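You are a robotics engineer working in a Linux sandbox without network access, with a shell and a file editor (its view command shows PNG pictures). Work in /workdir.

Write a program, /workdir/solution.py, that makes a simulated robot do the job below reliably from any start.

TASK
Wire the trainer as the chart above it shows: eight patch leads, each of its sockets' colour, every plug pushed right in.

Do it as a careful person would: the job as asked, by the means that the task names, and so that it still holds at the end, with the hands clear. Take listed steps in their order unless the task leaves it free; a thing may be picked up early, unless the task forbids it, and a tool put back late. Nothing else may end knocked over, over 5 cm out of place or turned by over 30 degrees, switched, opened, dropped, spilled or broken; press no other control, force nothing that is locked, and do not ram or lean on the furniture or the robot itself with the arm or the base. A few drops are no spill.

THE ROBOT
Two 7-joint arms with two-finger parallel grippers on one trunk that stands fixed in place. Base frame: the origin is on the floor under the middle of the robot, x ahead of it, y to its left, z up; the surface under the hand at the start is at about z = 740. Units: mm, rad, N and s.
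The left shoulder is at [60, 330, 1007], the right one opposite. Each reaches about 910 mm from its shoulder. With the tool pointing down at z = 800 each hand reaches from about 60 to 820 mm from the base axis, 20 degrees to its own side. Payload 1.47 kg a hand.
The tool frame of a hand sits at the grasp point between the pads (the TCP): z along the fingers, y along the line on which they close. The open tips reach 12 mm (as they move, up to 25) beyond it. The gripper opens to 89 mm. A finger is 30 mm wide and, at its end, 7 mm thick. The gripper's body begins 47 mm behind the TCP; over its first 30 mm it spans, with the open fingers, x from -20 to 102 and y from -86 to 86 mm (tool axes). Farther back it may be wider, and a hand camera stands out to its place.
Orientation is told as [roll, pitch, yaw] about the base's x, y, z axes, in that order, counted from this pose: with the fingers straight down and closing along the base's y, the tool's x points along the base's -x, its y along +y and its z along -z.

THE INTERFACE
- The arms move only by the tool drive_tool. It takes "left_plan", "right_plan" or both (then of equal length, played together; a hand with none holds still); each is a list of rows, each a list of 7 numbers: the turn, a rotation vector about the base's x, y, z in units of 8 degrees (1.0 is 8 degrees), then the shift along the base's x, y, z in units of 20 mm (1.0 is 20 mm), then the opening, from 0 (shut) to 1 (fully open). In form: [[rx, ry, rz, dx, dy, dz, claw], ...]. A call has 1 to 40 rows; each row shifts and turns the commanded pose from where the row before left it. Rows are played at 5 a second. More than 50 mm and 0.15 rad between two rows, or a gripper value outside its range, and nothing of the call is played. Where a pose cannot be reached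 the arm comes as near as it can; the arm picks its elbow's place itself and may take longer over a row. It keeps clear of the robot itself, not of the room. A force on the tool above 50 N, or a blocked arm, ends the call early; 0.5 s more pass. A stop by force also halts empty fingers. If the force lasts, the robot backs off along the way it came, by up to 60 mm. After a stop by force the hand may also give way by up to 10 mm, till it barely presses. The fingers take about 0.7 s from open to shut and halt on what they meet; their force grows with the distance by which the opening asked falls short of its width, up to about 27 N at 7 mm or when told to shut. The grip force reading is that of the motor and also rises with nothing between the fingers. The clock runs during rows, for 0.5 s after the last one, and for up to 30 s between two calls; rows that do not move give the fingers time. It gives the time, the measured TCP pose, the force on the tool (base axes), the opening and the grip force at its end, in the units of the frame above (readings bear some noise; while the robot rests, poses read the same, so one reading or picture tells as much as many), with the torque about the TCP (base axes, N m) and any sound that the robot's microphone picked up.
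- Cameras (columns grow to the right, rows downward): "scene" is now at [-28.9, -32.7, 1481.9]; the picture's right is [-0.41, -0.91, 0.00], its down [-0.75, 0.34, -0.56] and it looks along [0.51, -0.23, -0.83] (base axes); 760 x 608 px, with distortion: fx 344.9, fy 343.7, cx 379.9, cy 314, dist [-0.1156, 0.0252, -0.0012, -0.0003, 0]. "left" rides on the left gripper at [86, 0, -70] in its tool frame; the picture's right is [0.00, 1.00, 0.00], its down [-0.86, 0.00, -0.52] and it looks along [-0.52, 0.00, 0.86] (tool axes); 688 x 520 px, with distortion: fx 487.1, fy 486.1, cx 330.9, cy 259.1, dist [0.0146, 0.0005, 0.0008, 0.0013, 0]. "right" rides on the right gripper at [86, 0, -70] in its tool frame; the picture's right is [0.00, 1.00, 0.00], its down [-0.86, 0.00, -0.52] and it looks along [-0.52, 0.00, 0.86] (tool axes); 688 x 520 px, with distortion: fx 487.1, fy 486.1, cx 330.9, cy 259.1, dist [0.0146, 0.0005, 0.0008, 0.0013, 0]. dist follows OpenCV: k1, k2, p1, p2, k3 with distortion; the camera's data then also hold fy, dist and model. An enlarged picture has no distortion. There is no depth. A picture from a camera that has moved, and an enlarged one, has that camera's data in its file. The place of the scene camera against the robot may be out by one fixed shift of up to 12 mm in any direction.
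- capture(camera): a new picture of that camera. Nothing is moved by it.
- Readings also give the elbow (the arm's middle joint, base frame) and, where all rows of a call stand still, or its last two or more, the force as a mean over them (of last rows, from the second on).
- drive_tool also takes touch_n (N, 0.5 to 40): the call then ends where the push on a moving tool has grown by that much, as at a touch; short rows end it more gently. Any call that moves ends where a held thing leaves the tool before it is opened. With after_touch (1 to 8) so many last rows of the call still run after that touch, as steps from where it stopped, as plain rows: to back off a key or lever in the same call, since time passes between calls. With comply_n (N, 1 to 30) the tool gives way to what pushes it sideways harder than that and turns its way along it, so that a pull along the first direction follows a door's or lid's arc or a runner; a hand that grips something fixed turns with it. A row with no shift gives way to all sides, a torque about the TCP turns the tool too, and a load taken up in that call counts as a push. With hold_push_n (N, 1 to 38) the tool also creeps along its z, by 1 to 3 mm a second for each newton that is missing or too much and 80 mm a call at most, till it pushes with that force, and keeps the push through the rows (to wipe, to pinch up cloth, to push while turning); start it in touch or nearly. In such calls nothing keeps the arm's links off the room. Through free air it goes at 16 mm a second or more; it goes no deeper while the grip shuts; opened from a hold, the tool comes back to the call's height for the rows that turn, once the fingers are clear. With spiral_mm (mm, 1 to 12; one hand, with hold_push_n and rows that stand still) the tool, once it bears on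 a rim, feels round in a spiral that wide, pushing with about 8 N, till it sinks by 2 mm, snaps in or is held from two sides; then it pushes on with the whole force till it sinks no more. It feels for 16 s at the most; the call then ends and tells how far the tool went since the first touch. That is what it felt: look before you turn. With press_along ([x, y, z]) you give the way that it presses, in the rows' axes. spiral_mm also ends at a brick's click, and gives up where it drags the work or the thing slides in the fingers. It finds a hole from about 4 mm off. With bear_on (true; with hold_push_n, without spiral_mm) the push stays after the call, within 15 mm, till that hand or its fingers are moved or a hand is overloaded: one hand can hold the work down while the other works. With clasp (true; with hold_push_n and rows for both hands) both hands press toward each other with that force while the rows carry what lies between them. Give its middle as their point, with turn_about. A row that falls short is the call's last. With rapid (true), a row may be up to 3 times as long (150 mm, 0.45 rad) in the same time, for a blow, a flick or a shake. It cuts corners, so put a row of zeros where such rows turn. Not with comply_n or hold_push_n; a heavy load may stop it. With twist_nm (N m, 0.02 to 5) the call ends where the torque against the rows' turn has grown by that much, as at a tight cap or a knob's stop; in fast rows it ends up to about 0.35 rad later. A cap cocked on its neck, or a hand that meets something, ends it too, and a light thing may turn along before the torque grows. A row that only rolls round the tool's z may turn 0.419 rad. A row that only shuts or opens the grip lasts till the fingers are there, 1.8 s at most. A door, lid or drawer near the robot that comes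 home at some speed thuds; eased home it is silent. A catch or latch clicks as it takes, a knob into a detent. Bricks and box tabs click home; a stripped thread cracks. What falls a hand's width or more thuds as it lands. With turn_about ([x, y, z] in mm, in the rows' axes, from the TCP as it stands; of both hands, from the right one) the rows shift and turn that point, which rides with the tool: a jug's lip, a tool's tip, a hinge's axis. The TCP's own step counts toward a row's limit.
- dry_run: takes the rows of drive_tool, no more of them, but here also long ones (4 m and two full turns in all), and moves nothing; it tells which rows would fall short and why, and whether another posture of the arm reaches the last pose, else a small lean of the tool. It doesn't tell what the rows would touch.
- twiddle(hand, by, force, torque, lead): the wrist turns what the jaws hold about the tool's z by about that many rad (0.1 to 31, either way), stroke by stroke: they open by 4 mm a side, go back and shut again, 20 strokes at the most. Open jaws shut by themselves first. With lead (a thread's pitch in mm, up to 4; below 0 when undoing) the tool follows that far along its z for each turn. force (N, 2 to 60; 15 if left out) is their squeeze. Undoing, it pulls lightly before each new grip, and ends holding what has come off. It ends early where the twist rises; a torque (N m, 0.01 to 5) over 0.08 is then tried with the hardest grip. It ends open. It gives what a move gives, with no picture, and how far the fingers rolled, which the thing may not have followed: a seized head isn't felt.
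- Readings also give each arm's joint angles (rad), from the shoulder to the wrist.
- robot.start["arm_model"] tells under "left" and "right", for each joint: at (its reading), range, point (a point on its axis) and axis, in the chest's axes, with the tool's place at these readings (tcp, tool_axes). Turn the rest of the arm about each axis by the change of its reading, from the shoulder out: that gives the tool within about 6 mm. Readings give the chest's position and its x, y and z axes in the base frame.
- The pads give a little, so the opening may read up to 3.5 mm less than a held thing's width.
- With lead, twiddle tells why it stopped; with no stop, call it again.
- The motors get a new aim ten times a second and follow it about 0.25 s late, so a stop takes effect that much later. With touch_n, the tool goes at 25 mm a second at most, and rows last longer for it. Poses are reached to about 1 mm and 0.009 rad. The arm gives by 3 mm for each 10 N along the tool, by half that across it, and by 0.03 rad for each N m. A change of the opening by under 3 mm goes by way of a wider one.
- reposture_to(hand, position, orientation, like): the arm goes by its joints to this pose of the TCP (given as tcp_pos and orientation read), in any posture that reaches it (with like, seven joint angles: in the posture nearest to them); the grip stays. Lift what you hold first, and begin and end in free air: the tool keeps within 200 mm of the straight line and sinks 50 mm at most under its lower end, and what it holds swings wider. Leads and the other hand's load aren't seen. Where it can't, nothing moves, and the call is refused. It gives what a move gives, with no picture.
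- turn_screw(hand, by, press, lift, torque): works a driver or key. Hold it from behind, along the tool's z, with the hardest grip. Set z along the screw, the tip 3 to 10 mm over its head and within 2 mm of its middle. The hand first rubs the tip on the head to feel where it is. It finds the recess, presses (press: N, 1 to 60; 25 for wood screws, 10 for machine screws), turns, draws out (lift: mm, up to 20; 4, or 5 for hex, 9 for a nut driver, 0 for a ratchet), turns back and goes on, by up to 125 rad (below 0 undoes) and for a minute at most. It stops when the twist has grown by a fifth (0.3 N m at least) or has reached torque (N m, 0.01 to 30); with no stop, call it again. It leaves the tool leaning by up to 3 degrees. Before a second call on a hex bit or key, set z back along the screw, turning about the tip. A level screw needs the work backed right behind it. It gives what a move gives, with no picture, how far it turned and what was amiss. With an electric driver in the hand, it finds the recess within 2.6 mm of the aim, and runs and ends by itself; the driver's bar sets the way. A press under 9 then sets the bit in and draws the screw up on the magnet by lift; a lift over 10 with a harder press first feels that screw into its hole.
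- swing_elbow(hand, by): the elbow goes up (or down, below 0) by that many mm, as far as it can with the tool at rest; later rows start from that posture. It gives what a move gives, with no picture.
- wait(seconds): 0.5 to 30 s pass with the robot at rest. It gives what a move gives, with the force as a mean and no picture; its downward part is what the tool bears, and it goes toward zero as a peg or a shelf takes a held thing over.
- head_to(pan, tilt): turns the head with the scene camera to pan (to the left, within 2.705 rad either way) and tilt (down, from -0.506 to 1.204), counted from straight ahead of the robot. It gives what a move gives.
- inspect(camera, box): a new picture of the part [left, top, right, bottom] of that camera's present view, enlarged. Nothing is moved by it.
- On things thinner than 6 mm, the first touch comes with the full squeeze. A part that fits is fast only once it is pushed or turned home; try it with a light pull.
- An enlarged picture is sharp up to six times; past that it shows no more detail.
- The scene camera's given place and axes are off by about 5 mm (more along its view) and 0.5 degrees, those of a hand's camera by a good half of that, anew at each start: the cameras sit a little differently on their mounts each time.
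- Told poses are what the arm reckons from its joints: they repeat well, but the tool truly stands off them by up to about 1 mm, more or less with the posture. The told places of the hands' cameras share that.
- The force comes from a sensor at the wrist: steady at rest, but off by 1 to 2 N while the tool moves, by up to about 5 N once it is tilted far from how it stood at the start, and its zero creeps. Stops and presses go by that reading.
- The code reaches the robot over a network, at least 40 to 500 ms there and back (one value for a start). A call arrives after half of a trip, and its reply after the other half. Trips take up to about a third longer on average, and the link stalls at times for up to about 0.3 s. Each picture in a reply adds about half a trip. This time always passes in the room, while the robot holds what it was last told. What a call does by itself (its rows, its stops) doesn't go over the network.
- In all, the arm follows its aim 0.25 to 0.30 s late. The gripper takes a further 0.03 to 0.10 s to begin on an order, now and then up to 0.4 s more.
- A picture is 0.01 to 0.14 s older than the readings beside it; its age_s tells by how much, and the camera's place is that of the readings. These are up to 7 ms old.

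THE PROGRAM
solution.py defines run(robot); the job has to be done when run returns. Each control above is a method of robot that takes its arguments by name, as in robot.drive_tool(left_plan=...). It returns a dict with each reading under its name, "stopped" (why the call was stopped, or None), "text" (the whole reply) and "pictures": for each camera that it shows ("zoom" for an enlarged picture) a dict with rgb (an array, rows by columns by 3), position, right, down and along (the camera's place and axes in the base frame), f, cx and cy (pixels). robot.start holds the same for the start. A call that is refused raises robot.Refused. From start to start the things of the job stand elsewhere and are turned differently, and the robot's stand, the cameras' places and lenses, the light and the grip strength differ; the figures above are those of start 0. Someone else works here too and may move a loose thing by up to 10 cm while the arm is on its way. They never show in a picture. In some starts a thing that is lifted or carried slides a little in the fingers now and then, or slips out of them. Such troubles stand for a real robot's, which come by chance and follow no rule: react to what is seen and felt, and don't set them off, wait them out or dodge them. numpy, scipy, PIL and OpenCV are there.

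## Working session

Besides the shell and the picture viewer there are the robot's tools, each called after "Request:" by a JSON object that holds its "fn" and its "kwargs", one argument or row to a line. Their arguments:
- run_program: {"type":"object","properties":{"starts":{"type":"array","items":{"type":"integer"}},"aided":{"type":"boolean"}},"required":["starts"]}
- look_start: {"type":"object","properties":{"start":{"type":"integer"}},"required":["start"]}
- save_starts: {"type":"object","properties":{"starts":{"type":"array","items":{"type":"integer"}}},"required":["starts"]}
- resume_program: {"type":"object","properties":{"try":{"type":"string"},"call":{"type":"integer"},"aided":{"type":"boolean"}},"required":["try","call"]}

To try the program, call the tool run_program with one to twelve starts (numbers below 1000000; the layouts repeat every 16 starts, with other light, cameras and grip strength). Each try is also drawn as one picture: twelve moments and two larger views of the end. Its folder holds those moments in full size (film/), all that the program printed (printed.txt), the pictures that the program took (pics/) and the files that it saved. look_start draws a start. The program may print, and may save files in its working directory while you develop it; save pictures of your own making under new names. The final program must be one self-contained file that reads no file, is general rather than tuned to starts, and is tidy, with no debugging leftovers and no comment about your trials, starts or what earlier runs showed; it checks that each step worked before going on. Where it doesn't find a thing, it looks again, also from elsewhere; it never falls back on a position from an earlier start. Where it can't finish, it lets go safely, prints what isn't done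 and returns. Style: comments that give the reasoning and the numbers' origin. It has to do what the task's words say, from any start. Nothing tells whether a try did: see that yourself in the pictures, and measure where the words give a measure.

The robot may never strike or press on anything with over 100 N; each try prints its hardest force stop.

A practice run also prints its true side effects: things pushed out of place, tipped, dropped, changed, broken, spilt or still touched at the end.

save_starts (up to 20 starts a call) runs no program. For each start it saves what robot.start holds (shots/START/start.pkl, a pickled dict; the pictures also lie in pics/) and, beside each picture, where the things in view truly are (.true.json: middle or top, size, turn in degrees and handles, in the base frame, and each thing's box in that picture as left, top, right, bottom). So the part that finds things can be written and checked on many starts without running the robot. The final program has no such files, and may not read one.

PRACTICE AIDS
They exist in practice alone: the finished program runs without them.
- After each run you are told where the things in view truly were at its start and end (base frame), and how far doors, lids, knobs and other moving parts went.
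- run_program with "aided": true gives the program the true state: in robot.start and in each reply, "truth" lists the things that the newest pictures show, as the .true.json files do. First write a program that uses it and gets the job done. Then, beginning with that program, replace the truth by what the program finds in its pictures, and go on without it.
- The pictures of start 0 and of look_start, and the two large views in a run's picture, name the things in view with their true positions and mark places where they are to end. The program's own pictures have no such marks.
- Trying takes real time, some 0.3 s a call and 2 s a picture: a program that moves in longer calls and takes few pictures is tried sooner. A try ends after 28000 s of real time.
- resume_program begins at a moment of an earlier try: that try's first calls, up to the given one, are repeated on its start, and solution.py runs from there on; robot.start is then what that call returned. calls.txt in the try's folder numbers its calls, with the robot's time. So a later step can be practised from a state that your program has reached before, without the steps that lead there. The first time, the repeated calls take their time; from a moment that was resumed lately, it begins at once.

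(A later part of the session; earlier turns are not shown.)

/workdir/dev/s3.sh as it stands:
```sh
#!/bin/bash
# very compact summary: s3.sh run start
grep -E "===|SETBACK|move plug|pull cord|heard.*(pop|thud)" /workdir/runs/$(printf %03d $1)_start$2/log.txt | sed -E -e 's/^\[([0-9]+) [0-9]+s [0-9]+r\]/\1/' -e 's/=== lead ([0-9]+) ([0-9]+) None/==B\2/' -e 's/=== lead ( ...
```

```bash
cd /workdir; cat src/60_job.py
```

```text
# How a lead is handled on the way to its first socket: the arm's plan, the poses that lift the lead,
# carry it over and lay its free plug down, and that plug as it is to lie.
Laying = namedtuple("Laying", "cost plan lift over lay free")


class Lead:
    """One line of the chart."""

    def __init__(self, upper, lower, colour):
        self.upper, self.lower, self.colour = upper, lower, colour
        # Once finished, it hangs in a loop over these lower sockets, and a plug put in there
        # afterwards would pinch its cord. So it waits for them with one plug on the bench.
        self.span = set(range(min(lower, upper + 8), max(lower, upper + 8) + 1))
        self.free = None        # its plug on the bench, as last seen or as it was laid
        self.setbacks = 0


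class Job:
    """Each lead is lifted by one plug, which goes into the lower socket; on the way there its other
    plug is laid in front of the trainer, from where it is later taken to the upper socket. So one
    hand is enough for a lead, and the two take turns."""

    def __init__(self, robot):
        self.rig = Rig(robot)
        self.litter = Litter()
        self.colours, self.leads = [None] * 16, []
        self.plugged = set()        # sockets that have their plug
        self.begun = []             # leads in the order in which they were laid out
        self.failed = []            # (plug as it lay, grip) of each try to take one that failed
        self.missed = []            # ways into sockets that failed
        self.tried = []             # places to which plugs have been moved
        self.grip, self.held = USUAL, None      # the last grip, and its plug in the tool's axes
        self.near = {}              # hand: the bench frame as its camera last saw it from close by
        self.trouble = None         # the last setback

    @property
    def bench(self):
        return self.rig.bench

    def anchor(self, lead):
        """The socket of a lead that has just one plug in, else None."""
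        ends = self.plugged & {lead.upper, lead.lower}
        return ends.pop() if len(ends) == 1 else None

    def waiting(self, colour=None):
        return [lead for lead in self.begun if self.anchor(lead) is not None and colour in (None, lead.colour)]

    def owned(self, plug):
        return any(plug.matches(lead.free) for lead in self.waiting())

    def set_plugged(self, sockets):
        """A cord arcs out of its plug, and a finished lead's loop stands about 85 mm off the face."""
        self.plugged = sockets
        spheres = [(SOCKETS[s] + 60 * FACE_N, 40) for s in sockets] + [
            ((SOCKETS[lead.upper] + SOCKETS[lead.lower]) / 2 + [-85, 0, 25], 60)
            for lead in self.leads if {lead.upper, lead.lower} <= sockets]
        self.rig.cords = np.array([[*self.bench.point(centre), radius] for centre, radius in spheres]).reshape(-1, 4)

    # ---- finding the trainer and reading the chart ----

    def wide_views(self):
        """Pictures in which to seek the trainer, from more and more places."""
        rig = self.rig
        view = View(rig.robot.start["pictures"]["scene"])
        middle = [*view.size * 0.25, *view.size * 0.75]
        yield view
        yield rig.zoom(middle)
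        for hand in HANDS:
            yield rig.look(hand)
        for hand in HANDS:
            # The hands start high over the bench, and may be what hides it.
            rig.drive(hand, [shifted(rig.pose(hand), [-30, 130 * SIDE[hand], 20])])
            yield rig.look(hand)
        yield rig.zoom(middle)
        for tilt in (0.9, 0.6):
            for pan in (0.0, 0.45, -0.45, 0.9, -0.9):
                rig.call("head_to", pan=pan, tilt=tilt)
                yield rig.zoom(middle)

    def note_colours(self, view, bench):
        self.colours = [new or old for old, new in zip(self.colours, socket_colours(view, bench))]

    def find_bench(self):
        """Find the trainer roughly, then to a millimetre with a hand's camera."""
        rig = self.rig
        rough = next((b for b in (find_trainer(v, BENCH_Z) for v in self.wide_views()) if b), None)
        if rough is None:
            raise Setback("the trainer isn't in sight")
        rig.bench = Bench([*rough.origin[:2], BENCH_Z], rough.yaw)
        first = HANDS[int(rough.origin[1] < 0)]
        for (distance, aside), hand in itertools.product(((420, 30), (470, 70)), (first, OTHER[first])):
            self.begin(hand)
            view = rig.look_at(hand, self.bench.point([-60, aside * SIDE[hand], 50]), distance, (30, 15, 45), 40)
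            bench = view and find_trainer(view, BENCH_Z)
            if bench:
                self.note_colours(view, bench)
                rig.bench = refit_bench(bench, [(view, ring_pixels(view, bench, self.colours))])
                self.litter.note(view, self.bench, ())
                DEV_log("bench", self.bench.origin, np.degrees(self.bench.yaw))  # DEV
                return
        raise Setback("no hand's camera could make out the sockets")

    def scene_view(self, corners):
        """An enlarged picture of these bench-frame points, with the head turned to them."""
        rig, corners = self.rig, self.bench.point(corners)
        way = corners.mean(0) - View(rig.robot.start["pictures"]["scene"]).eye
        rig.call("head_to", pan=float(np.arctan2(way[1], way[0])),
                 tilt=float(min(1.2, np.arctan2(-way[2], np.hypot(*way[:2])))))
        view = View(rig.picture("scene"))
        uv = view.project(corners)
        return rig.zoom([*np.maximum(uv.min(0) - 8, 0), *np.minimum(uv.max(0) + 8, view.size)])

    def learn_chart(self):
        for hand in HANDS:
            self.park(hand)
        corners = [(x, y, z) for x, z in ((BOX_FRONT, 20), (BENCH_BACK, 440)) for y in (-CHART_SIDE, CHART_SIDE)]
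        for hand in (None,) + HANDS:
            if hand is None:
                view = self.scene_view(corners)
                # The scene camera's place is too uncertain to go by the bench frame of the hands.
                bench = find_trainer(view, BENCH_Z) or self.bench
            else:
                self.begin(hand)
                view = self.rig.look_at(hand, self.bench.point(CHART_FOOT + 90 * CHART_UP), 500, (60, 50, 70))
                bench = self.bench
            if view:
                self.note_colours(view, bench)
                self.leads = [Lead(upper, lower, self.colours[lower]) for upper, lower in read_chart(view, bench, self.colours)]
                if self.leads:
                    return
        raise Setback("the chart can't be read")

    # ---- taking turns ----

    def park(self, hand):
        """Put a hand high up at its own side, out of the other one's way and out of the picture."""
        if hand not in self.rig.parked and self.rig.reach(hand, [
                ((self.bench.point([x, y * SIDE[hand], 350]), TOOL_DOWN), (560 - y) / 80 + abs(x + 150) / 150)
                for x in (-60, -150, -260) for y in (560, 490, 420)]):
            self.rig.parked.add(hand)

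    def begin(self, hand):
        self.park(OTHER[hand])
        self.rig.parked.discard(hand)

    def hands(self, y=0.0):
        """The hands, the better one first for work at this y of the bench frame: near the middle
        that which is out, else that of the side."""
        return sorted(HANDS, key=lambda hand: 200 * (hand in self.rig.parked) - y * SIDE[hand])

    def go(self, hand, poses, speed=150.0, **options):
        """Drive through the poses, and make sure that the tool got there."""
        rig = self.rig
        if not rig.drive(hand, poses, speed, **options):
            raise Setback("the %s hand was stopped: %s" % (hand, rig.now["stopped"]))
        position, axes = rig.pose(hand)
        if np.linalg.norm(position - poses[-1][0]) > 6 or angle_between(axes, poses[-1][1]) > 0.06:
            raise Setback("the %s hand fell short of its pose" % hand)

    def holding(self, hand):
        """A plug's 13 mm read as about 12 between the pads."""
        return self.rig.claw[hand] == 0 and self.rig.width(hand) > 9

    def check_hold(self, hand):
        if not self.holding(hand):
            raise Setback("the %s plug slipped out of the fingers" % self.held.colour)

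    # ---- plugs on the bench ----

    def survey(self, spot, distance=440, **options):
        """Look at a part of the bench. Returns the picture and the plugs that lie there."""
        view = None
        for hand in self.hands(spot[1]):
            if view is None:
                self.begin(hand)
                view = self.rig.look_at(hand, self.bench.point([*spot, 0]), distance, **options)
        found = self.litter.note(view, self.bench, self.plugged) if view else []
        DEV_log("survey", np.round(spot), " ".join("%s(%d,%d) %.2f c%d/%d" % (p.colour[0], *self.bench.local(p.face)[:2], p.outline, *crowding(p)) for p in found))  # DEV
        return view, found

    def hand_room(self, pose):
        """How far the gripper's body and camera stay from the plugs that are in, and their cords' first stretch."""
        centres, radii = map(np.array, zip(*Arm.HAND_BALLS[:-2]))
        plugs = self.bench.point(SOCKETS[list(self.plugged), None] + np.outer([20, 40, 60], FACE_N)).reshape(-1, 1, 3)
        return (np.linalg.norm(pose[0] + centres @ pose[1].T - plugs, axis=2) - radii).min(initial=np.inf)

    def failures(self, plug, grip=None):
        """How often it has failed to take a plug as it lies now, by this grip or by any."""
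        return sum(plug.matches(other, 8) and (grip is None or grip[:3] == tried[:3]) for other, tried in self.failed)

    def grips(self, plug, for_socket=True):
        """The grips that have room round a lying plug, as (cost, grip), best first. For a socket it has
        to sit in the fingers as usual. Just to move it any grip will do, and an upright one keeps
        the camera well off the cord."""
        slants, twists, behinds = (([SLANT], [0], [GRIP_BEHIND]) if for_socket else
                                   ((90, 75, 105, 60, 120), (0, -18, 18, -35, 35, 180, 162, 198), (GRIP_BEHIND, 8, -2, 28)))
        found = []
        for slant, twist in itertools.product(slants, twists):
            options = []
            for behind, opening in itertools.product(behinds, (OPEN, NARROW)):
                grip = Grip(slant, twist, behind)
                # Turned by a degree, the 30 mm of a pad need 0.6 mm more room for the plug.
                grip = grip._replace(opening=opening + 0.6 * abs(skew(grip)))
                cords, high = crowding(plug, grip)
                if high < 8 and bite(grip) > 9 and not self.failures(plug, grip):
                    options.append((cords / 12 + (opening < OPEN) / 2 + abs(slant - slants[0]) / 30 + abs(skew(grip)) / 12
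                                    + (twist > 90) + 2 * askew(grip) + abs(behind - GRIP_BEHIND) / 25 + self.under_loops(plug.at(behind)), grip))
            found += sorted(options)[:1]
        return sorted(o for o in found if o[0] < 7 or not for_socket)

    def under_loops(self, point):
        """A cost for fingers that come down where the loops of finished leads may hang over the bench."""
        x, y, _ = self.bench.local(point)
        near = any({lead.upper, lead.lower} <= self.plugged and abs(y - SOCKETS[[lead.upper, lead.lower], 1].mean()) < 90
                   for lead in self.leads)
        return near * np.clip((x + 170) / 20, 0, 2.5)

    def plan_taking(self, hand, plug, grip, onward=()):
        """A plan from over a lying plug, round it, and on through further poses."""
        grasp = grasp_pose(plug, self.bench, grip)
        if min(self.hand_room(shifted(grasp, height * UP)) for height in (0, 35, 70)) < 12:
            return Plan.none(hand)
        return self.rig.plan(hand, [hover_pose(grasp), shifted(grasp, 75 * UP), grasp, *onward])

    def look_closely(self, hand, plug):
        """A lying plug as seen from just over it. Its own cord may stand up between it and the camera;
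        a step to the side then uncovers it."""
        rig, hover, sightings = self.rig, self.rig.aim[hand], []
        for aside in (0, 14, -14):
            if aside:
                self.go(hand, [shifted(hover, aside * hover[1][:, 1] + 10 * UP)], 80)
            view = rig.look(hand)
            sightings += [p for p in lying_plugs(view, self.bench, self.plugged, [plug.colour]) if p.matches(plug)]
            DEV_log("close look", [((p.face - plug.face)[:2].round(1).tolist(), round(p.outline, 2)) for p in sightings])  # DEV
            if any(p.outline > 0.6 for p in sightings):
                break
        if not sightings and coloured(view, plug, [plug.colour]) < 0.9:
            raise Setback("the %s plug isn't where it was" % plug.colour)
        return max(sightings, key=lambda p: p.outline, default=plug)

    def take(self, plug, grip, plan, cord=False):
        """Pick up a lying plug, or a stretch of cord, till it is clear of the bench."""
        rig, hand = self.rig, plan.hand
        self.begin(hand)
        self.failed.append((plug, grip))
        DEV_log("take", hand, plug.colour, self.bench.local(plug.face), plug.pin, grip, crowding(plug, grip), plan.cost)  # DEV
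        if abs(rig.claw[hand] * FULL_OPEN - grip.opening) > 1:
            rig.grip(hand, grip.opening)
        if not rig.travel(hand, plan.first, plan.costs):
            raise Setback("no way to the %s plug" % plug.colour)
        grasp = grasp_pose(plug if cord else self.look_closely(hand, plug), self.bench, grip)
        # Straight down, so that the camera doesn't shove the plug along by its cord, and by feel,
        # since a finger may get into a hanging loop.
        self.go(hand, [shifted(grasp, 75 * UP)], 110)
        if not rig.drive(hand, [shifted(grasp, 8 * UP)], 25, touch_n=4.0) and rig.pose(hand)[0][2] - grasp[0][2] > 9:
            raise Setback("the fingers came down on something")
        self.close_on(hand, plug.colour, grip, grasp, cord)
        self.failed.pop()

    def close_on(self, hand, colour, grip, grasp, cord=False):
        """From just over the bench: feel for it, shut the fingers and lift what they hold clear of it."""
        rig = self.rig
        rig.drive(hand, [shifted(grasp, -5 * UP)], 15, touch_n=2.0)
        DEV_log("touch", rig.pose(hand)[0] - grasp[0])  # DEV
        if rig.pose(hand)[0][2] - grasp[0][2] > 5.5:
            raise Setback("the fingers came down on something")
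        rig.look(hand)  # DEV
        rig.grip(hand, 0)
        # On a plug's cone they would close further, and on a plug and a cord less far.
        if not (1 < rig.width(hand) < 5.5 if cord else 11.2 < rig.width(hand) < 14):
            rig.grip(hand, grip.opening)
            raise Setback("the fingers didn't close on the %s lead alone" % colour)
        self.grip, self.held = grip, usual_hold(colour, grip)
        self.go(hand, [shifted(grasp, 25 * UP)], 80)

    def put_down(self, hand, grasp):
        """Lower the held plug from just over this pose, let it go and back off."""
< truncated lines 278-647 >
...ading in HEADINGS:
                pin = bench.way(turn(UP, -np.sign(way.azimuth) * heading)[:, 0])
                lay = laying_poses(bench, free, pin) + [hanging_pose(bench, way.ready(free), pin, READY)]
                whole = self.rig.link(self.rig.extend(plan, lay), way.plan, free.at(PLUG_LEN))
                if whole.cost < 9 and (best is None or cost + whole.cost / 2 < best.cost):
                    best = Laying(cost + whole.cost / 2, whole, lift, round_corner + lay[:1], lay[1:], free)
                if whole.cost < 2:
                    break
        return best

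    def loose_plugs(self, lead):
        """The plugs of a lead's colour that belong to no plugged lead, in one part of the bench after
        another. The side of its socket comes first."""
        # The fingers hide what lies beyond the middle of a picture, so each search is from other places.
        side, (dx, dy) = np.sign(SOCKETS[lead.lower, 1]), self.rig.rng.uniform(-45, 45, 2) * (lead.setbacks > 0)
        spots = [(x + dx, (y + dy) * side) for x, y in ((-40, 290), (130, 330), (-150, 330), (-130, 0), (30, 520), (-110, -230), (100, -330))]
        if lead.free:       # a lead was on its way to the socket
            spots.insert(0, (-140, (SOCKETS[lead.lower, 1] + self.bench.local(lead.free.face)[1]) / 2))
        for spot in spots:
            found = self.survey(spot)[1]
            for other in self.waiting(lead.colour):
                if not any(other.free.matches(p) for p in self.litter.plugs):
                    self.find_free_plug(other)
            found = [p for p in found if p.colour == lead.colour and p.outline > 0.55 and not self.owned(p)]
            if found:
                yield sorted(found, key=self.awkwardness)

    def awkwardness(self, plug):
        """A lead whose other plug is free too lies on top. Those near the sockets go first, as that
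        clears the strip where free plugs are laid."""
        x, y = self.bench.local(plug.face)[:2]
        return (6 * (1 - plug.outline) + 2 * self.failures(plug) + abs(y) / 200 + max(0, x + 100) / 100
                + sum(min(crowding(mate)[0], 60) / 25 for mate in self.litter.joined(self.bench, plug)[1][:1]))

    def choose_laying(self, lead, plugs, ways, seconds):
        """The best way to begin a lead by one of these plugs, as (plug, grip, way in, Laying), or None."""
        best = (np.inf, None)
        options = [(self.awkwardness(plug) + cost + way.cost / 2, plug, grip, way)
                   for plug in plugs if self.failures(plug) < 3 for cost, grip in self.grips(plug) for way in ways]
        for cost, plug, grip, way in sorted(options, key=lambda o: o[0]):
            laying = cost < best[0] - 1.5 and self.plan_lead(lead, plug, way, seconds)
            if laying and cost + laying.cost / 2 < best[0]:
                best = (cost + laying.cost / 2, (plug, grip, way, laying))
        return best[1]

    def bring_out(self, plugs, usable):
        """None of these plugs can be taken as it lies: move one to a place at which it can, else to any."""
        return (any(self.move_plug(plug, self.places(plug), test) for test in (usable, bool) for plug in plugs)
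                or any(self.pull_cord(plug, plug.face, self.places(plug)) for plug in plugs))

    def first_end(self, lead):
        ways, seconds = self.ways_in(lead.lower), self.ways_in(lead.upper)
        for found in self.loose_plugs(lead):
            choice = self.choose_laying(lead, found, ways, seconds)
            if choice:
                break
            if self.bring_out(found, lambda place: any(self.plan_lead(lead, place, way, seconds) for way in ways)):
                raise Setback("a lead had to be moved first")
        else:
            raise Setback("no %s lead could be taken" % lead.colour)
        plug, grip, way, laying = choice
        DEV_log("lay", self.bench.local(plug.face), round(laying.cost, 1), self.bench.local(laying.free.face), laying.free.pin, "heading", laying.lay[0][1] @ usual_hold(None).pin)  # DEV
        self.take(plug, grip, laying.plan)
        self.carry(way.hand, plug, laying.lift)
        self.litter, lead.free = self.litter.without(self.bench, plug), laying.free
        self.begun = [other for other in self.begun if other is not lead] + [lead]
        self.go(way.hand, laying.over, 150, gently=True)
        self.go(way.hand, laying.lay, 110)
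        self.litter.add(self.bench, laying.free)
        self.rig.swivel(way.plan, laying.free.at(PLUG_LEN))
        self.insert(way)
        # Before anything else is laid beside it, it is noted where the free plug came to lie.
        if self.next_lead() is not lead:
            self.find_free_plug(lead)

    # ---- a lead's second end ----

    def find_free_plug(self, lead):
        """Note where the free plug of a lead with one plug in lies. False if it isn't found.

        Other plugs of its colour may lie near it. It is one that wasn't known as a loose lead's, to
        which the colour runs on from the socket, and near where it should be. Waiting leads of the
        same colour claim their own plugs by the same signs."""
        bench, loose = self.bench, [p for p in self.litter.plugs if not self.owned(p)]

        def doubts(owner, view, found):
            seated = seated_plug(bench, self.anchor(owner), lead.colour)
            return [min(150, np.linalg.norm(p.face - owner.free.face)) + 100 * (1 - p.outline)
                    + [0, 70, 1000][any(p.matches(q) for q in loose) + (not tied)]
                    + 1000 * (np.linalg.norm(p.at(PLUG_LEN) - seated.at(PLUG_LEN)) > CORD_LEN + 10)
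                    for p, tied in zip(found, tied_to(view, seated, found))]

        socket = SOCKETS[self.anchor(lead)]
        middle = (socket + PLUG_LEN * FACE_N + 2 * bench.local(lead.free.face))[:2] / 3
        best = (300, None)
        for spot, distance, tilts in ((middle, 350, (10, 25)), (middle, 440, (30, 15)),
                                      ((-110, socket[1] + 90), 470, (10, 25)), ((-110, socket[1] - 90), 470, (10, 25))):
            view, found = self.survey(spot, distance, tilts=tilts)
            found = [p for p in found if p.colour == lead.colour and p.outline > 0.5]
            if found:
                owners = self.waiting(lead.colour)
                table = np.array([doubts(owner, view, found) for owner in owners])
                table = np.where(table < [[300 if owner is lead else 150] for owner in owners], table, 300)
                DEV_log("free plug doubts", [o.lower for o in owners], table.round().tolist())  # DEV
                for i, j in zip(*linear_sum_assignment(table)):
                    DEV_log("free plug", owners[i].lower, bench.local(found[j].face), found[j].pin, "expected", bench.local(owners[i].free.face), owners[i].free.pin)  # DEV
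                    if table[i, j] < 150:
                        owners[i].free = found[j]
                    if owners[i] is lead and table[i, j] < best[0]:
                        best = (table[i, j], found[j])
            # A doubtful plug is accepted only when all pictures have shown no better one.
            if best[0] < 150:
                break
        lead.free = best[1] or lead.free
        return best[1] is not None

    def tail(self, socket):
        return seated_plug(self.bench, socket).at(PLUG_LEN)

    def carrying_poses(self, plug, way):
        return [shifted(grasp_pose(plug, self.bench), 40 * UP), hanging_pose(self.bench, way.ready(plug), plug.pin, READY)]

    def plan_carrying(self, plug, way, anchor):
        """A plan for taking the free plug of the lead in socket `anchor` to another socket."""
        if camera_room(self.bench, plug, anchor) < 25:
            return Plan.none(way.hand)
        plan = self.plan_taking(way.hand, plug, USUAL, self.carrying_poses(plug, way))
        return self.rig.link(plan, way.plan, self.tail(anchor))

    def take_as_it_lies(self, plug, ways, anchor):
        """Take a free plug by the usual grip. Returns it and its way in, or None if there is no room for that."""
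        best = (np.inf, None)
        options = [(cost + way.cost / 2 + (way.hand in self.rig.parked) / 2, grip, way)
                   for cost, grip in self.grips(plug) for way in ways if cost < 4 and not self.failures(plug)]
        for cost, grip, way in sorted(options, key=lambda o: o[0]):
            plan = self.plan_carrying(plug, way, anchor) if cost < best[0] - 0.5 else Plan.none(way.hand)
            if plan.cost < 9 and cost + plan.cost / 2 < best[0]:
                best = (cost + plan.cost / 2, (grip, way, plan))
        if best[1]:
            grip, way, plan = best[1]
            self.take(plug, grip, plan)
            return plug, way
        return None

    def take_by_berth(self, lead, ways, berths):
        """Take a free plug by any grip, and change to the usual one at a berth. Returns the plug as it lay
        there and its way in, or None if there is no way."""
        rig, plug, anchor = self.rig, lead.free, self.anchor(lead)
        for way in sorted(ways, key=lambda way: way.cost + (way.hand in rig.parked)):
            for place, grip, poses, plan in self.moves(plug, berths, lambda place: self.plan_carrying(
                    place, way, anchor).cost < 6, [way.hand], to_change=True):
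                onward = [grasp_pose(place, self.bench), *self.carrying_poses(place, way)]
                plan = rig.link(rig.extend(plan, onward), way.plan, self.tail(anchor))
                if plan.cost < 9:
                    DEV_log("berth", plug.colour, self.bench.local(plug.face), plug.pin, "to", self.bench.local(place.face), place.pin, tuple(grip), plan.cost)  # DEV
                    self.tried.append(place)
                    self.take(plug, grip, plan)
                    self.carry(way.hand, plug, poses)
                    self.litter, lead.free = self.litter.without(self.bench, plug, 0), place
                    self.change_grip(way.hand, place)
                    return place, way
        return None

    def second_end(self, lead):
        anchor, bench = self.anchor(lead), self.bench
        found = self.find_free_plug(lead)
        plug, ways = lead.free, self.ways_in(lead.upper + lead.lower - anchor)
        rest = self.litter.without(bench, plug, 0)
        berths = self.berths(lead.colour, anchor, rest)
        taken = found and (self.take_as_it_lies(plug, ways, anchor) or self.take_by_berth(lead, ways, berths))
        if not taken:
            place = found and self.move_plug(plug, berths, lambda place: any(
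                self.plan_carrying(place, way, anchor).cost < 6 for way in ways))
            # A plug that isn't in sight most likely hangs over the bench's edge. Held by its cord,
            # a plug can be laid only near its socket.
            near = plug.face if found else bench.point([BENCH_FRONT - 120, SOCKETS[anchor, 1], 0])
            place = place or self.pull_cord(seated_plug(bench, anchor, lead.colour), near, self.berths(lead.colour, anchor, rest, (30, 55)))
            if place:
                self.litter, lead.free = rest, place
            else:
                lead.setbacks += 2      # nothing has changed, so there is little hope in looking again
            raise Setback("the free %s plug couldn't be taken as it lay" % lead.colour)
        plug, way = taken
        self.carry(way.hand, plug, self.carrying_poses(plug, way))
        self.litter = rest
        self.rig.swivel(way.plan, self.tail(anchor))
        self.insert(way)

    # ---- the whole job ----

    def next_lead(self):
        """Each hand fills its half of the lower row from the middle outward, so that it always comes
        in over empty sockets. A lead is finished as soon as its loop will cover no empty socket
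        and no other lead lies on it."""
        todo = [lead for lead in self.leads if not {lead.upper, lead.lower} <= self.plugged and lead.setbacks < PATIENCE]
        waiting = [lead for lead in reversed(self.waiting()) if lead in todo]
        fresh = sorted((lead for lead in todo if lead not in waiting),
                       key=lambda lead: (SOCKETS[lead.lower, 1] > 0, abs(SOCKETS[lead.lower, 1])))
        lines = [lead_line(self.bench, self.anchor(lead), lead.free) for lead in waiting]
        ready = [lead for k, lead in enumerate(waiting) if not any(other.lower in lead.span for other in fresh)
                 and all(nearest(lines[k], later).min() > 15 for later in lines[:k])]
        return (ready + fresh + [None])[0]

    def get_clear(self, lead):
        """After a setback: put down what is held, and take the fingers out of the leads."""
        rig = self.rig
        for hand in set(HANDS) - rig.parked:
            for step in (self.set_aside, self.let_go):
                if self.holding(hand):
                    self.attempt(step, hand, lead, tidy=False)
            if rig.claw[hand] == 0:
                rig.grip(hand, RELEASE)
            pose = rig.pose(hand)
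            if self.bench and self.bench.gap(pose[0]) < 70:
                back = shifted(pose, -55 * pose[1][:, 2] + 10 * UP)
                rig.drive(hand, [back], 60)
                rig.drive(hand, [shifted(back, 50 * UP)], 80)

    def attempt(self, step, *args, tidy=True):
        """Do a step. False after a setback."""
        try:
            step(*args)
            return True
        except Exception as setback:
            DEV_log("SETBACK", setback if isinstance(setback, Setback) else "BUG " + __import__("traceback").format_exc())  # DEV
            self.trouble = setback
            if tidy:
                self.attempt(self.get_clear, *(args or [None]), tidy=False)
            return False

    def wire(self):
        while self.next_lead():
            lead = self.next_lead()
            DEV_log("=== lead", lead.upper, lead.lower, self.anchor(lead))  # DEV
            lead.setbacks += not self.attempt(self.first_end if self.anchor(lead) is None else self.second_end, lead)
            DEV_shot(self)  # DEV
            # A plug that is pulled out pops.
            if "pop" in self.rig.sounds or not self.next_lead():
                self.attempt(self.check_sockets)

    def run(self):
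        if all(any(self.attempt(step) for _ in range(3)) for step in (self.find_bench, self.learn_chart)):
            # The right hand works first, and may lay a plug on the left: see what lies there.
            self.attempt(self.survey, (-80, 230), tidy=False)
            self.wire()
        for hand in HANDS if self.bench else ():
            any(self.attempt(self.park, hand, tidy=False) for _ in range(2))
        DEV_shot(self)  # DEV
        empty = sorted(set(range(16)) - self.plugged)
        if empty:
            print("Not done: no plug in " + ", ".join("%s socket %d" % (("upper", "lower")[s // 8], s % 8 + 1) for s in empty)
                  + " (counted from the left). Last trouble: %s." % self.trouble)
        else:
            print("All eight leads are in.")


def run(robot):
    Job(robot).run()
```

```bash
cd /workdir; sed -n 276,470p src/60_job.py
```

```text
    def put_down(self, hand, grasp):
        """Lower the held plug from just over this pose, let it go and back off."""
        rig = self.rig
        rig.drive(hand, [shifted(grasp, -3 * UP)], 20, touch_n=2.0)
        rig.grip(hand, min(OPEN, self.grip.opening))
        self.go(hand, [shifted(rig.aim[hand], 60 * UP), hover_pose(grasp)], 120)

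    def change_grip(self, hand, place):
        """Lower the held plug from just over its place, and take it anew by the usual grip. The fingers
        stay close round it meanwhile, since a cord with a kink would spring it round."""
        rig, bench, before = self.rig, self.bench, grasp_pose(place, self.bench, squared(self.grip))
        rig.drive(hand, [shifted(before, -3 * UP)], 20, touch_n=2.0)
        rig.grip(hand, CAGE)
        self.go(hand, [shifted(rig.aim[hand], 3 * UP)], 30)
        # It may still slide along itself.
        slid = [(p.face - place.face) @ place.pin for p in lying_plugs(rig.look(hand), bench, self.plugged, [place.colour])
                if p.matches(place, 20) and abs((p.face - place.face) @ np.cross(UP, place.pin)) < 6]
        DEV_log("change grip", np.round(slid, 1), rig.pose(hand)[0] - before[0])  # DEV
        grasp = grasp_pose(Plug(None, place.at(-min(slid, key=abs, default=0)), place.pin), bench)
        self.go(hand, [shifted(grasp, (rig.aim[hand][0][2] - before[0][2] + 1) * UP)], 40)
        self.close_on(hand, place.colour, USUAL, grasp)

    def carry(self, hand, plug, poses):
        """Carry a plug that has just been taken, and feel for its cord. If that is caught, or plugged
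        in after all, the plug is put back. A lead weighs next to nothing, and a socket holds 10 N."""
        rig, passed = self.rig, [self.rig.aim[hand], *poses]
        try:
            self.go(hand, poses, 125, touch_n=6.0)
        except Setback:
            if self.holding(hand):
                self.failed += [(plug, self.grip)] * 2
                leg = np.argmin([min(np.linalg.norm(p[0] - rig.aim[hand][0]) + 100 * angle_between(p[1], rig.aim[hand][1])
                                     for p in line_of_poses(a, b, 3)) for a, b in zip(passed, passed[1:])])
                self.go(hand, passed[leg::-1], 80, touch_n=15.0)
                self.put_down(hand, shifted(passed[0], -25 * UP))
            raise

    def lanes(self, lead, socket, litter):
        """Where a lead's free plug may be laid while the other is in this socket, as (cost, plug),
        best first: on bare bench in front of the trainer and along it, pointing away from the socket."""
        bench, room, same, options = self.bench, litter.room(), litter.room([lead.colour]), {}
        kin = np.array([other.free.face for other in self.waiting(lead.colour) if other is not lead]).reshape(-1, 3)
        plugs = np.array([p.at(GRIP_BEHIND) for p in litter.plugs]).reshape(-1, 3)
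        # A lead that has to wait lies farthest out, on no other lead, and away from the sockets that it waits for.
        waits = np.sign(sum(lead.lower - s for s in lead.span - self.plugged))
        for x, toward, lean, far in itertools.product((-150, -165, -180, -195), (1, -1), (0, 15), (70, 100, 130, 160)):
            pin = turn(UP, toward * lean) @ [0, toward, 0]
            tail = np.array([x, SOCKETS[socket, 1] + toward * far, BODY_R])
            plug = Plug(lead.colour, bench.point(tail + PLUG_LEN * pin), bench.way(pin))
            body, dragged = (litter.index(bench, plug.at(np.arange(a, b, 8))) for a, b in ((-16, 70), (-PIN_LEN - DRAG, -16)))
            line = lead_line(bench, socket, plug)
            on_others = max(0, 15 - room[litter.index(bench, line)].min()) / 10 + (nearest(plugs, line) < 25).sum()
            cost = (max(0, 42 - room[body].min()) / 5 + max(0, 20 - room[dragged].min()) / 12
                    + max(0, 60 - same[body].min()) / 30 + np.maximum(0, 100 - nearest(kin, plug.face[None])).sum() / 25
                    + max(0, 60 - self.hand_room(grasp_pose(plug, bench))) / 15
                    + max(0, BENCH_FRONT + 50 - (tail + (PLUG_LEN + PIN_LEN + DRAG) * pin)[0]) / 12
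                    # At 205 mm from tail to tail the cord has too little slack to curl up behind the plug.
                    + abs(np.linalg.norm(tail - SOCKETS[socket] - PLUG_LEN * FACE_N) - 205) / 22
                    + self.under_loops(plug.at(GRIP_BEHIND))
                    + 0.8 * (far < 160)     # it may land 25 mm nearer, where the camera has no room
                    + ((x + 195) / 40 + 1.6 * on_others + 1.5 * (toward == waits) if waits else abs(x + 175) / 60 + 0.4 * on_others))
            options.setdefault((toward, far, x < -170), []).append((cost, plug))
        # Of lanes that are much the same to the arm, only the best is kept.
        return sorted((min(alike, key=lambda o: o[0]) for alike in options.values()), key=lambda o: o[0])

    def berths(self, colour, socket, litter, fars=(130, 145, 160, 175, 190)):
        """Where the free plug of the lead in a socket may be set down by hand, as (cost, plug): much as
        in a lane, but it needs no more room than the fingers do."""
        bench, room, options = self.bench, litter.room(), {}
        for x, toward, lean, far in itertools.product(range(-150, -226, -15), (1, -1), (0, 15, 30), fars):
            pin = turn(UP, toward * lean) @ [0, toward, 0]
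            tail = np.array([x, SOCKETS[socket, 1] + toward * far, BODY_R])
            plug = Plug(colour, bench.point(tail + PLUG_LEN * pin), bench.way(pin))
            stretch, edge = np.linalg.norm(tail - SOCKETS[socket] - PLUG_LEN * FACE_N), bench.local(plug.face)[0] - BENCH_FRONT
            if stretch < 232 and edge > 25:
                cost = (max(0, 30 - room[litter.index(bench, plug.at(np.arange(-16, 50, 6)))].min()) / 3
                        + max(0, 50 - self.hand_room(grasp_pose(plug, bench))) / 12 + self.under_loops(plug.at(GRIP_BEHIND))
                        + np.clip(55 - camera_room(bench, plug, socket), 0, 30) / 15
                        + min(abs(stretch - 210), 50) / 25 + max(0, 60 - edge) / 20 + lean / 60)
                options.setdefault((toward, far < 165, x < -180, lean), []).append((cost, plug))
        return [min(alike, key=lambda o: o[0]) for alike in options.values()]

    def places(self, plug):
        """Where a loose plug may be moved to, as (cost, plug): beside or in front of the trainer,
        clear of other leads and pointing toward the middle."""
        bench, room, found = self.bench, self.litter.room(), []
        for x, y, swing in itertools.product(range(-190, -60, 30), range(-375, 400, 30), (0, -20, 20, -45, 45, -90, 90, 135, -135, 180)):
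            place = Plug(plug.colour, bench.point([x, y, BODY_R]), turn(UP, swing) @ plug.pin)
            away = np.linalg.norm(place.face - plug.face)
            if (x < -125 or abs(y) > 230) and 80 < away < 400 and bench.local(place.at(PLUG_LEN))[0] > BENCH_FRONT + 40:
                clear = room[self.litter.index(bench, place.at(np.arange(-10, 50, 10)))].min()
                found.append((away / 120 + max(0, 40 - clear) / 5 + 2 * (1 + bench.way([0, np.sign(y), 0]) @ place.pin), place))
        return found

    def least_turned(self, places, pin):
        """The places in order for a plug that now points along `pin`. Those that it has been laid at
        before, to no avail, come last."""
        return [p for _, p in sorted(places, key=lambda o: o[0] + abs(np.radians(swing(self.bench, pin, o[1].pin)))
                                     + 3 * sum(o[1].matches(p, 40) for p in self.tried))]

    def moves(self, plug, places, usable, hands, to_change=False):
        """Ways to take a plug by any grip that reaches it, and bring it to one of the places at which
        usable(place) holds: (place, grip, poses, plan), the better ones first."""
        grips = [grip for _, grip in self.grips(plug, False)
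                 if self.failures(plug) < 5 and not (to_change and (grip.twist > 90 or askew(grip)))]
        takes = [take for hand in hands for take in itertools.islice(
            ((hand, grip) for grip in grips if self.plan_taking(hand, plug, grip).cost < 7), 4)]
        places = filter(usable, self.least_turned(places, plug.pin)[:24]) if takes else ()
        for place, (hand, grip) in ((p, t) for p in itertools.islice(places, 5) for t in takes):
            poses = moving_poses(self.bench, plug, grip, place)
            plan = self.plan_taking(hand, plug, grip, poses)
            if plan.cost < 7:
                yield place, grip, poses, plan

    def move_plug(self, plug, places, usable):
        """Lay a plug at the best of the usable places. Returns it as it was laid, or None if there is no way."""
        for place, grip, poses, plan in self.moves(plug, places, usable, self.hands(self.bench.local(plug.face)[1])):
            DEV_log("move plug", plug.colour, self.bench.local(plug.face), "to", self.bench.local(place.face), place.pin, tuple(grip), plan.cost)  # DEV
            self.tried.append(place)
            self.take(plug, grip, plan)
            self.carry(plan.hand, plug, poses)
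            self.put_down(plan.hand, shifted(poses[-1], -16 * UP))
            return place
        return None

    def pull_cord(self, end, near, places):
        """Where a plug can't be gripped or isn't in sight: pinch the cord that runs on from the plug
        `end`, near a point, lift it and lay it along one of the places. Returns that place, or None."""
        rig, bench = self.rig, self.bench
        spot = np.maximum(bench.local((near + end.face) / 2)[:2], [-110, -np.inf])
        view = self.survey(spot)[0]
        stretches = bare_cords(view, bench, self.plugged, end.colour, near) if view else []
        stretches = ([s for s, tied in zip(stretches, tied_to(view, end, stretches)) if tied]
                     or [s for s in stretches if max(bench.local([s.face, near])[:, 0]) < BENCH_FRONT + 35])
        # Upright fingers pinch best. Leaning ones do it with their corner, 12 mm from their middle.
        pinches = sorted(((k / 2 + abs(slant - 90) / 15 + abs(twist) / 25, stretch.turned(twist + flip, 0),
                           Grip(slant, 0, 12 * np.sign(slant - 90)))
                          for k, stretch in enumerate(stretches[:6]) for slant in (90, 75, 105, 60, 120)
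                          for twist in (0, -25, 25, -50, 50) for flip in (0, 180) if slant != 90 or abs(twist) < 50),
                         key=lambda o: o[0])
        for hand, (_, stretch, grip) in itertools.product(self.hands(spot[1]), pinches):
            if self.failures(stretch) or self.plan_taking(hand, stretch, grip).cost > 7:
                continue
            grasp, length = grasp_pose(stretch, bench, grip), min(np.linalg.norm(stretch.face - near) + 30, 150)
            for place in self.least_turned(places, near - stretch.face)[:6]:
                # The plug hangs, touches down with its pin and falls over as the hand draws back.
                onward = [shifted(grasp, (point - stretch.face) * [1, 1, 0] + height * UP) for point, height in (
                    (stretch.face, 60), (place.at(-PIN_LEN), length + 15), (place.at(length - PIN_LEN), 30))]
                plan = self.plan_taking(hand, stretch, grip, onward)
                if plan.cost < 7:
                    DEV_log("pull cord", end.colour, bench.local(stretch.face), "to", bench.local(place.face), place.pin, tuple(grip), plan.cost)  # DEV
                    self.tried.append(place)
                    self.take(stretch, grip, plan, cord=True)
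                    rig.drive(hand, onward, 125, touch_n=4.0)
                    rig.grip(hand, OPEN)
                    return place
        return None

    def set_aside(self, hand, lead):
        """Lay the held plug on the bench, in front of the trainer."""
        rig, bench, anchor = self.rig, self.bench, self.anchor(lead)
        pose = rig.pose(hand)
        rise = READY - bench.local(pose[0])[2]
        if rise > 20:
            self.go(hand, [shifted(pose, rise * UP)], 25, touch_n=6.0)
        berths = self.berths(lead.colour, lead.lower if anchor is None else anchor, self.litter)
        for place in self.least_turned(berths, pose[1] @ self.held.pin + 2 * pose[1][:, 2]):
            target = grasp_pose(place, bench, squared(self.grip))
            plan = rig.plan(hand, [shifted(target, 130 * UP), shifted(target, 16 * UP)])
            root = place.face if anchor is None else self.tail(anchor)
            if plan.cost < 9 and np.isfinite(rig.swivel_costs(rig.joints(hand)[None], plan, root)).any():
                lead.free = place
                rig.swivel(plan, root)
                self.go(hand, [shifted(target, 16 * UP)], 25, touch_n=6.0)
                self.put_down(hand, target)
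                return
        raise Setback("the %s hand can't lay its plug flat" % hand)

    def let_go(self, hand, lead):
        """Where the hand can't be turned to lay its plug flat, it lets go as low as it gets."""
        rig, bench = self.rig, self.bench
        x, _, z = bench.local(rig.pose(hand)[0])
        clear = shifted(rig.aim[hand], bench.way([min(0, -170 - x), 0, max(0, 180 - z)]))
        rig.drive(hand, [clear], 25, touch_n=6.0)
        rig.drive(hand, [shifted(rig.aim[hand], -bench.local(clear[0])[2] * UP)], 25, touch_n=3.0)
        lead.free = Plug(lead.colour, rig.pose(hand)[0], clear[1] @ self.held.pin)
        rig.grip(hand, OPEN)

    # ---- sockets ----

    def way_in(self, socket, hand):
        """The best way for a hand into a socket, between the plugs already there, or None. It comes
        to the lower row from the side, and to the upper one from half above."""
        held, options = usual_hold(None), []
        for azimuth in (90, 80, 70, 55, 47, 40, 33, 25, 15, 0, -20, -38, -55, -70, -80):
```

```bash
cd /workdir; sed -n 470,650p src/60_job.py
```

```text
        for azimuth in (90, 80, 70, 55, 47, 40, 33, 25, 15, 0, -20, -38, -55, -70, -80):
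            way = WayIn(self.bench, hand, socket, azimuth * SIDE[hand])
            fingers, body = way.room(self.plugged - {socket}), self.hand_room(way.pose(held, -PIN_LEN))
            misses = sum((w.socket, w.hand) == (socket, hand) and abs(w.azimuth - way.azimuth) < 12 for w in self.missed)
            if fingers > (2.5 if socket < 8 else -1):
                way.cost = (abs(abs(azimuth) - (35 if socket < 8 else 80)) / 20 + 3 * (azimuth < 0) + misses
                            + max(0, 8 - fingers) / 4 + max(0, 12 - body) / 3)
                options.append(way)
        best = None
        for way in sorted(options, key=lambda w: w.cost):
            if way.cost < (best.cost if best else 12):
                way.plan = self.rig.plan(hand, [way.entry(), *way.in_and_out(held)], keep=30)
                way.cost += way.plan.cost
                best = way if way.cost < (best.cost if best else 12) else best
        DEV_log("way in", socket, hand, best and (round(best.cost, 1), best.azimuth))  # DEV
        return best

    def ways_in(self, socket):
        ways = [way for way in (self.way_in(socket, hand) for hand in HANDS) if way]
        if not ways:
            raise Setback("neither hand can get at socket %d" % socket)
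        return sorted(ways, key=lambda way: way.cost)

    def line_up(self, way):
        """From the standoff, measure the socket and how the plug sits in the fingers."""
        rig, hand = self.rig, way.hand
        bench, held = self.near.get(hand, self.bench), None
        free = [s for s in range(16) if s not in self.plugged and np.linalg.norm(SOCKETS[s] - SOCKETS[way.socket]) < 130]
        # The lead's own cord may hide the socket; a step to the side uncovers it.
        for aside in (0, 13, -13):
            self.go(hand, [way.standoff(self.held, aside)], 80)
            self.check_hold(hand)
            view = rig.look(hand)
            held = held or gripped_plug(view, rig.pose(hand), usual_hold(self.held.colour))
            rings = ring_pixels(view, bench, self.colours, free)
            if rings:
                bench = self.near[hand] = refit_bench(bench, [(view, rings)], free_yaw=False)
            way.hole = bench.point(SOCKETS[way.socket])
            if way.socket in rings:
                way.hole = view.on_plane(rings[way.socket], way.hole, way.out)[0]
            DEV_log("rings", list(rings), "bench", bench.origin - self.bench.origin, "hole", way.hole - bench.point(SOCKETS[way.socket]))  # DEV
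            if held and (way.socket in rings or len(rings) > 3):
                break
        self.held = held if held and abs(slant_of(held) - SLANT) < 15 else usual_hold(self.held.colour)

    def tip(self, way):
        """The held pin's tip from the socket's mouth: how deep in, how far back, how far aside."""
        position, axes = self.rig.pose(way.hand)
        return np.array([-way.out, way.back, way.aside]) @ (position + axes @ self.held.at(-PIN_LEN) - way.hole)

    def probe(self, way, hops):
        """Feel for the socket at each of the offsets in turn. Returns the one at which the pin went in.
        The pin is lifted between tries, since sliding it over the face turns the plug in the fingers."""
        rig, hand, clear = self.rig, way.hand, 9.0
        for hop in hops:
            self.go(hand, [way.pose(self.held, clear, *hop)], 60)
            before = self.tip(way)  # DEV
            # A pin that misses stops dead at the face; one that is in slides on with 2 to 3 N.
            rig.drive(hand, [way.pose(self.held, -9, *hop)], 9, touch_n=6.0)
            DEV_log("probe", hop, "from", before, "to", self.tip(way), "F", np.array([-way.out, way.back, way.aside]) @ rig.force(hand))  # DEV
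            self.check_hold(hand)
            if self.tip(way)[0] > 5:
                return hop
            clear = 4.5 - self.tip(way)[0]
            self.go(hand, [way.pose(self.held, clear, *hop)], 40)
        return None

    def push(self, way, hop, zero):
        """Push the plug on in steps, till it has snapped in and bears well over the 10 N that this takes,
        or bears 24 N, or the fingers have slid along it till their corners meet the face, 6 mm on.
        Returns whether they have. The arm yields sideways under the load, which would wedge the pin,
        so each step takes back what it has yielded; much of that gets a step of its own."""
        rig, hand = self.rig, way.hand
        tip = self.tip(way)
        aim = np.r_[tip[0], hop]
        for _ in range(10):
            off = np.clip(hop - tip[1:], -2, 2)
            aim += np.r_[4 * (np.linalg.norm(off) < 1.6), 0.8 * off]
            if not rig.drive(hand, [way.pose(self.held, -aim[0], *aim[1:])], 12):
                break
            tip, load = self.tip(way), (rig.force(hand) - zero) @ way.out
            DEV_log("stage", "snap" in rig.sounds, aim, tip, "F", np.array([-way.out, way.back, way.aside]) @ (rig.force(hand) - zero))  # DEV
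            if load > (14 if "snap" in rig.sounds else 24) or tip[0] > PIN_LEN + 4.3:
                break
        rig.drive(hand, [way.pose(self.held, -self.tip(way)[0], *hop)], 25)
        DEV_log("push", "snap" in rig.sounds, self.tip(way), "F", np.array([-way.out, way.back, way.aside]) @ (rig.force(hand) - zero))  # DEV
        return tip[0] > PIN_LEN + 4.3

    def seat(self, way, hop, zero):
        """Push a plug whose pin has found the socket right in, and let go. Where the fingers slide on
        it, they take a fresh hold further back."""
        rig, hand = self.rig, way.hand
        for count in range(5):
            on_face, snapped = self.push(way, hop, zero), "snap" in rig.sounds
            if on_face and not snapped and count == 0:
                break       # the pin may be beside the socket, so the plug mustn't be let go
            rig.grip(hand, RELEASE)
            DEV_truth(self, way)  # DEV
            if snapped and (not on_face or count > 0):
                return
            self.go(hand, [way.pose(self.held, -min(self.tip(way)[0], PIN_LEN - 1), *hop)], 20)
            rig.grip(hand, 0)
            self.check_hold(hand)
        raise Setback("the %s plug didn't snap into socket %d" % (self.held.colour, way.socket))

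    def plug_in(self, way):
        # The socket takes a pin from a little under 2 mm off.
        for hops in ([(1.8, 0), (-1.8, 0), (0, 1.8), (0, -1.8)], [(2.2, 2.2), (-2.2, -2.2), (2.2, -2.2), (-2.2, 2.2)]):
            self.line_up(way)
            self.rig.sounds, zero = self.rig.sounds.replace("snap", ""), self.rig.force(way.hand)
            hop = self.probe(way, [(0, 0)] + hops)
            if hop:
                return self.seat(way, hop, zero)
        raise Setback("the pin didn't go into socket %d" % way.socket)

    def insert(self, way):
        """From the entry: put the held plug right in and let go, or else bring it back there."""
        rig, hand = self.rig, way.hand
        try:
            self.plug_in(way)
        except Setback:
            self.missed.append(way)
            if self.holding(hand):
                self.go(hand, [way.pose(self.held, 12), way.standoff(self.held), way.entry()], 60)
            raise
        self.set_plugged(self.plugged | {way.socket})
        seen, clear = way.way_out(rig.aim[hand])
        self.go(hand, [seen], 90)
        rig.look(hand)  # DEV
        self.go(hand, [clear], 130, opening=OPEN)

    def check_sockets(self):
        """Look down on the trainer, and strike off the sockets that have lost their plug: those whose
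        place is bare from each of two sides."""
        rig, lost, seen = self.rig, set(self.plugged), set()
        rig.sounds = ""
        for aside in (40, -40):
            for hand in self.hands() if lost else ():
                self.begin(hand)
                # The fingers hide what lies beyond the middle of the picture.
                view = rig.look_at(hand, self.bench.point([50, aside, FACE_Z]), 400, (15, 25, 5))
                if view:
                    fingers, plugs = hull_mask(view, view.fingers), {s: seated_plug(self.bench, s) for s in lost}
                    DEV_log("sockets", " ".join("%d:%.2f" % (s, coloured(view, p, COLOURS)) for s, p in plugs.items()))  # DEV
                    shown = {s for s, p in plugs.items() if view.shows(p.at(25), 10) and not view.sample(fingers, p.rims()[None]).any()}
                    lost -= {s for s in shown if coloured(view, plugs[s], COLOURS) > 0.45}
                    seen |= shown
                    break
        self.set_plugged(self.plugged - (lost & seen))

    # ---- a lead's first end ----

    def plan_lead(self, lead, plug, way, seconds):
        """Plan to lift a lead by this lying plug, lay the other one where it can be taken to the
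        second socket, and go into the first. Returns the best Laying, or None."""
        bench, best = self.bench, None
        # Lifted from over it, the other plug leaves the bench without a swing; but the reach may be too short for that.
        mate = (self.litter.joined(bench, plug)[1] + [plug])[0]
        for inward in (0, 70, 140):
            lift = lifting_poses(bench, plug, mate.face - bench.way([inward, 0, 0]))
            plan = self.plan_taking(way.hand, plug, USUAL, lift) if lift else Plan.none(way.hand)
            if plan.cost < 6:
                break
        else:
            return None
        # The hanging plug is lower than the trainer and its cords, so it goes round the corner.
        x = bench.local(plan.pose[0])[0]
        round_corner = [shifted(plan.pose, bench.way([-150 - x, 0, 0]))] if x > -110 else []
        plan = self.rig.extend(plan, round_corner)
        for cost, free in self.lanes(lead, way.socket, self.litter.without(bench, plug)):
            if best and cost > best.cost - 0.5 or plan.cost == np.inf:
                break
            # If it can't be taken from there by the usual grip, it will cost a change of grip.
            cost += min(6, *(self.plan_carrying(free, second, way.socket).cost + (second.hand != way.hand)
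                             for second in seconds)) / 3
            # The plug is headed halfway between the wall and the way it will point in the socket, if it
            # can be: from there the hand swivels to the socket without putting a curl in the cord.
            for heading in HEADINGS:
                pin = bench.way(turn(UP, -np.sign(way.azimuth) * heading)[:, 0])
                lay = laying_poses(bench, free, pin) + [hanging_pose(bench, way.ready(free), pin, READY)]
                whole = self.rig.link(self.rig.extend(plan, lay), way.plan, free.at(PLUG_LEN))
```

```bash
cd /workdir; for s in 0 1 2 3 4 5 6 8 11 12 14 15; do echo "-- $s"; dev/s3.sh 17 $s 50; done
```

```text
-- 0
 B12@19 B13@56 B14@94 T5@124 B15@163 T6@195 {234 !! the green plug didn't snap into socket 6} T6@240 {283 !! the green plug didn't snap into socket 6} T6@289 {309 !! the fingers came down on something} T6@312 {350 !! the green plug didn't snap into socket 6} T6@356 {393 !! the green plug didn't snap into socket 6} T6@399
-- 1
 B12@16 B13@54 B14@92 T5@123 {162 !! the green plug didn't snap into socket 5} T5@168 B15@201 T6@235 {274 !! the green plug didn't snap into socket 6} T6@280 B11@313 T3@353 T7@396 {437 !! the green plug didn't snap into socket 7}
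-- 2
 B12@19 B13@61 B14@101 T5@135 B15@174 {179 move plug green [ 86 -237 6 ]} {192 !! a lead had to be moved first} B15@193 T6@229 {267 !! the green plug didn't snap into socket 6} T6@273 T7@319
-- 3
 B12@16 B13@54 B14@93 T5@124 {141 pull cord green [-198 -120 1]} {150 !! not taken} T5@153 {177 !! the fingers didn't close on the green lead } T5@180 {221 !! the green plug slipped out of the fingers} T5@225 {245 !! not taken} T5@246 {266 !! not taken} T5@267 {287 !! not taken} T5@288 {308 !! not taken} T5@309 {329 !! not taken} T5@330 {350 !! not taken} T5@351 {371 !! not taken} T5@372 {392 !! not taken} T5@393 {413 !! not taken} B15@414 {434 move plug green [ 59 -223 6 ]} {448 !! a lead had to be moved first}
-- 4
 B12@16 B13@56 B14@94 T5@127 B15@166 T6@202 {247 !! the green plug slipped out of the fingers} T6@251 {271 !! not taken} T6@272 {292 !! not taken} T6@293 {313 !! not taken} T6@314 {334 !! not taken} T6@335 {355 !! not taken} T6@356 {376 !! not taken} T6@377 {397 !! not taken} T6@398 {418 !! not taken} T6@419 {439 !! not taken}
-- 5
 B12@16 {33 !! the right hand can't be turned with the lead} {33 !! the right hand can't lay its plug flat} B12@40 B13@80 B14@116 {131 THUD} {131 !! STOP the held thing left the tool; the comm} B14@133 T5@168 B15@207 {211 move plug green [ 76 -276 6 ]} {225 !! a lead had to be moved first} B15@226 T6@257 {296 !! the green plug didn't snap into socket 6} T6@302 {307 !! no way to the green plug} T6@308 {348 !! the green plug didn't snap into socket 6} T6@354 T7@388 {429 !! the green plug didn't snap into socket 7}
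-- 6
 B12@15 B13@53 B14@92 T5@122 B15@161 T6@193 {234 !! the green plug didn't snap into socket 6} T6@240 T7@288 {328 !! the green plug didn't snap into socket 7} T7@334
-- 8
 B12@16 B13@56 B14@93 T5@131 {154 !! the fingers didn't close on the green lead } T5@157 B15@185 T6@217 T7@264 {311 !! the green plug didn't snap into socket 7} T7@317 {327 !! the green plug isn't where it was} T7@328 {388 !! the pin didn't go into socket 7} T7@395 {417 !! the fingers came down on something} T7@420 {460 !! the green plug didn't snap into socket 7}
-- 11
 B12@15 B13@55 B14@93 T5@124 B15@164 T6@197 {241 !! the green plug didn't snap into socket 6} T6@247 T7@294 {319 !! STOP the held thing left the tool; the comm} T7@321 {370 !! the green plug didn't snap into socket 7} T7@377
-- 12
 B12@16 B13@54 B14@91 T5@123 {161 !! the green plug didn't snap into socket 5} T5@167 B15@194 T6@225 {270 !! the green plug slipped out of the fingers} T6@274 {294 !! not taken} T6@295 {315 !! not taken} T6@316 {336 !! not taken} T6@337 {357 !! not taken} T6@358 {378 !! not taken} T6@379 {399 !! not taken} T6@400 {420 !! not taken}
-- 14
 B12@15 B13@55 B14@91 T5@130 B15@172 T6@204 {241 !! the green plug didn't snap into socket 6} T6@247 {292 !! the green plug slipped out of the fingers} T6@296 {317 pull cord green [-171 -20 1]} {328 !! not taken} T6@329 {352 pull cord green [-139 -12 1]} {361 !! the fingers didn't close on the green lead } T6@364 {374 pull cord green [-138 6 1]} {385 !! not taken} T6@386 {407 pull cord green [-153 -9 1]} {418 !! not taken} T6@419 {441 pull cord green [-181 -160 1]} {453 !! not taken}
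-- 15
 B12@16 B13@58 B14@104 T5@136 {182 !! the green plug didn't snap into socket 5} T5@189 B15@226 T6@260 {300 !! the green plug didn't snap into socket 6} {303 !! STOP touch} T6@307 {378 !! the green plug didn't snap into socket 6} {381 !! STOP touch} T6@385 {386 THUD} {411 !! the fingers didn't close on the green lead } T6@414 {436 !! the fingers didn't close on the green lead }
```

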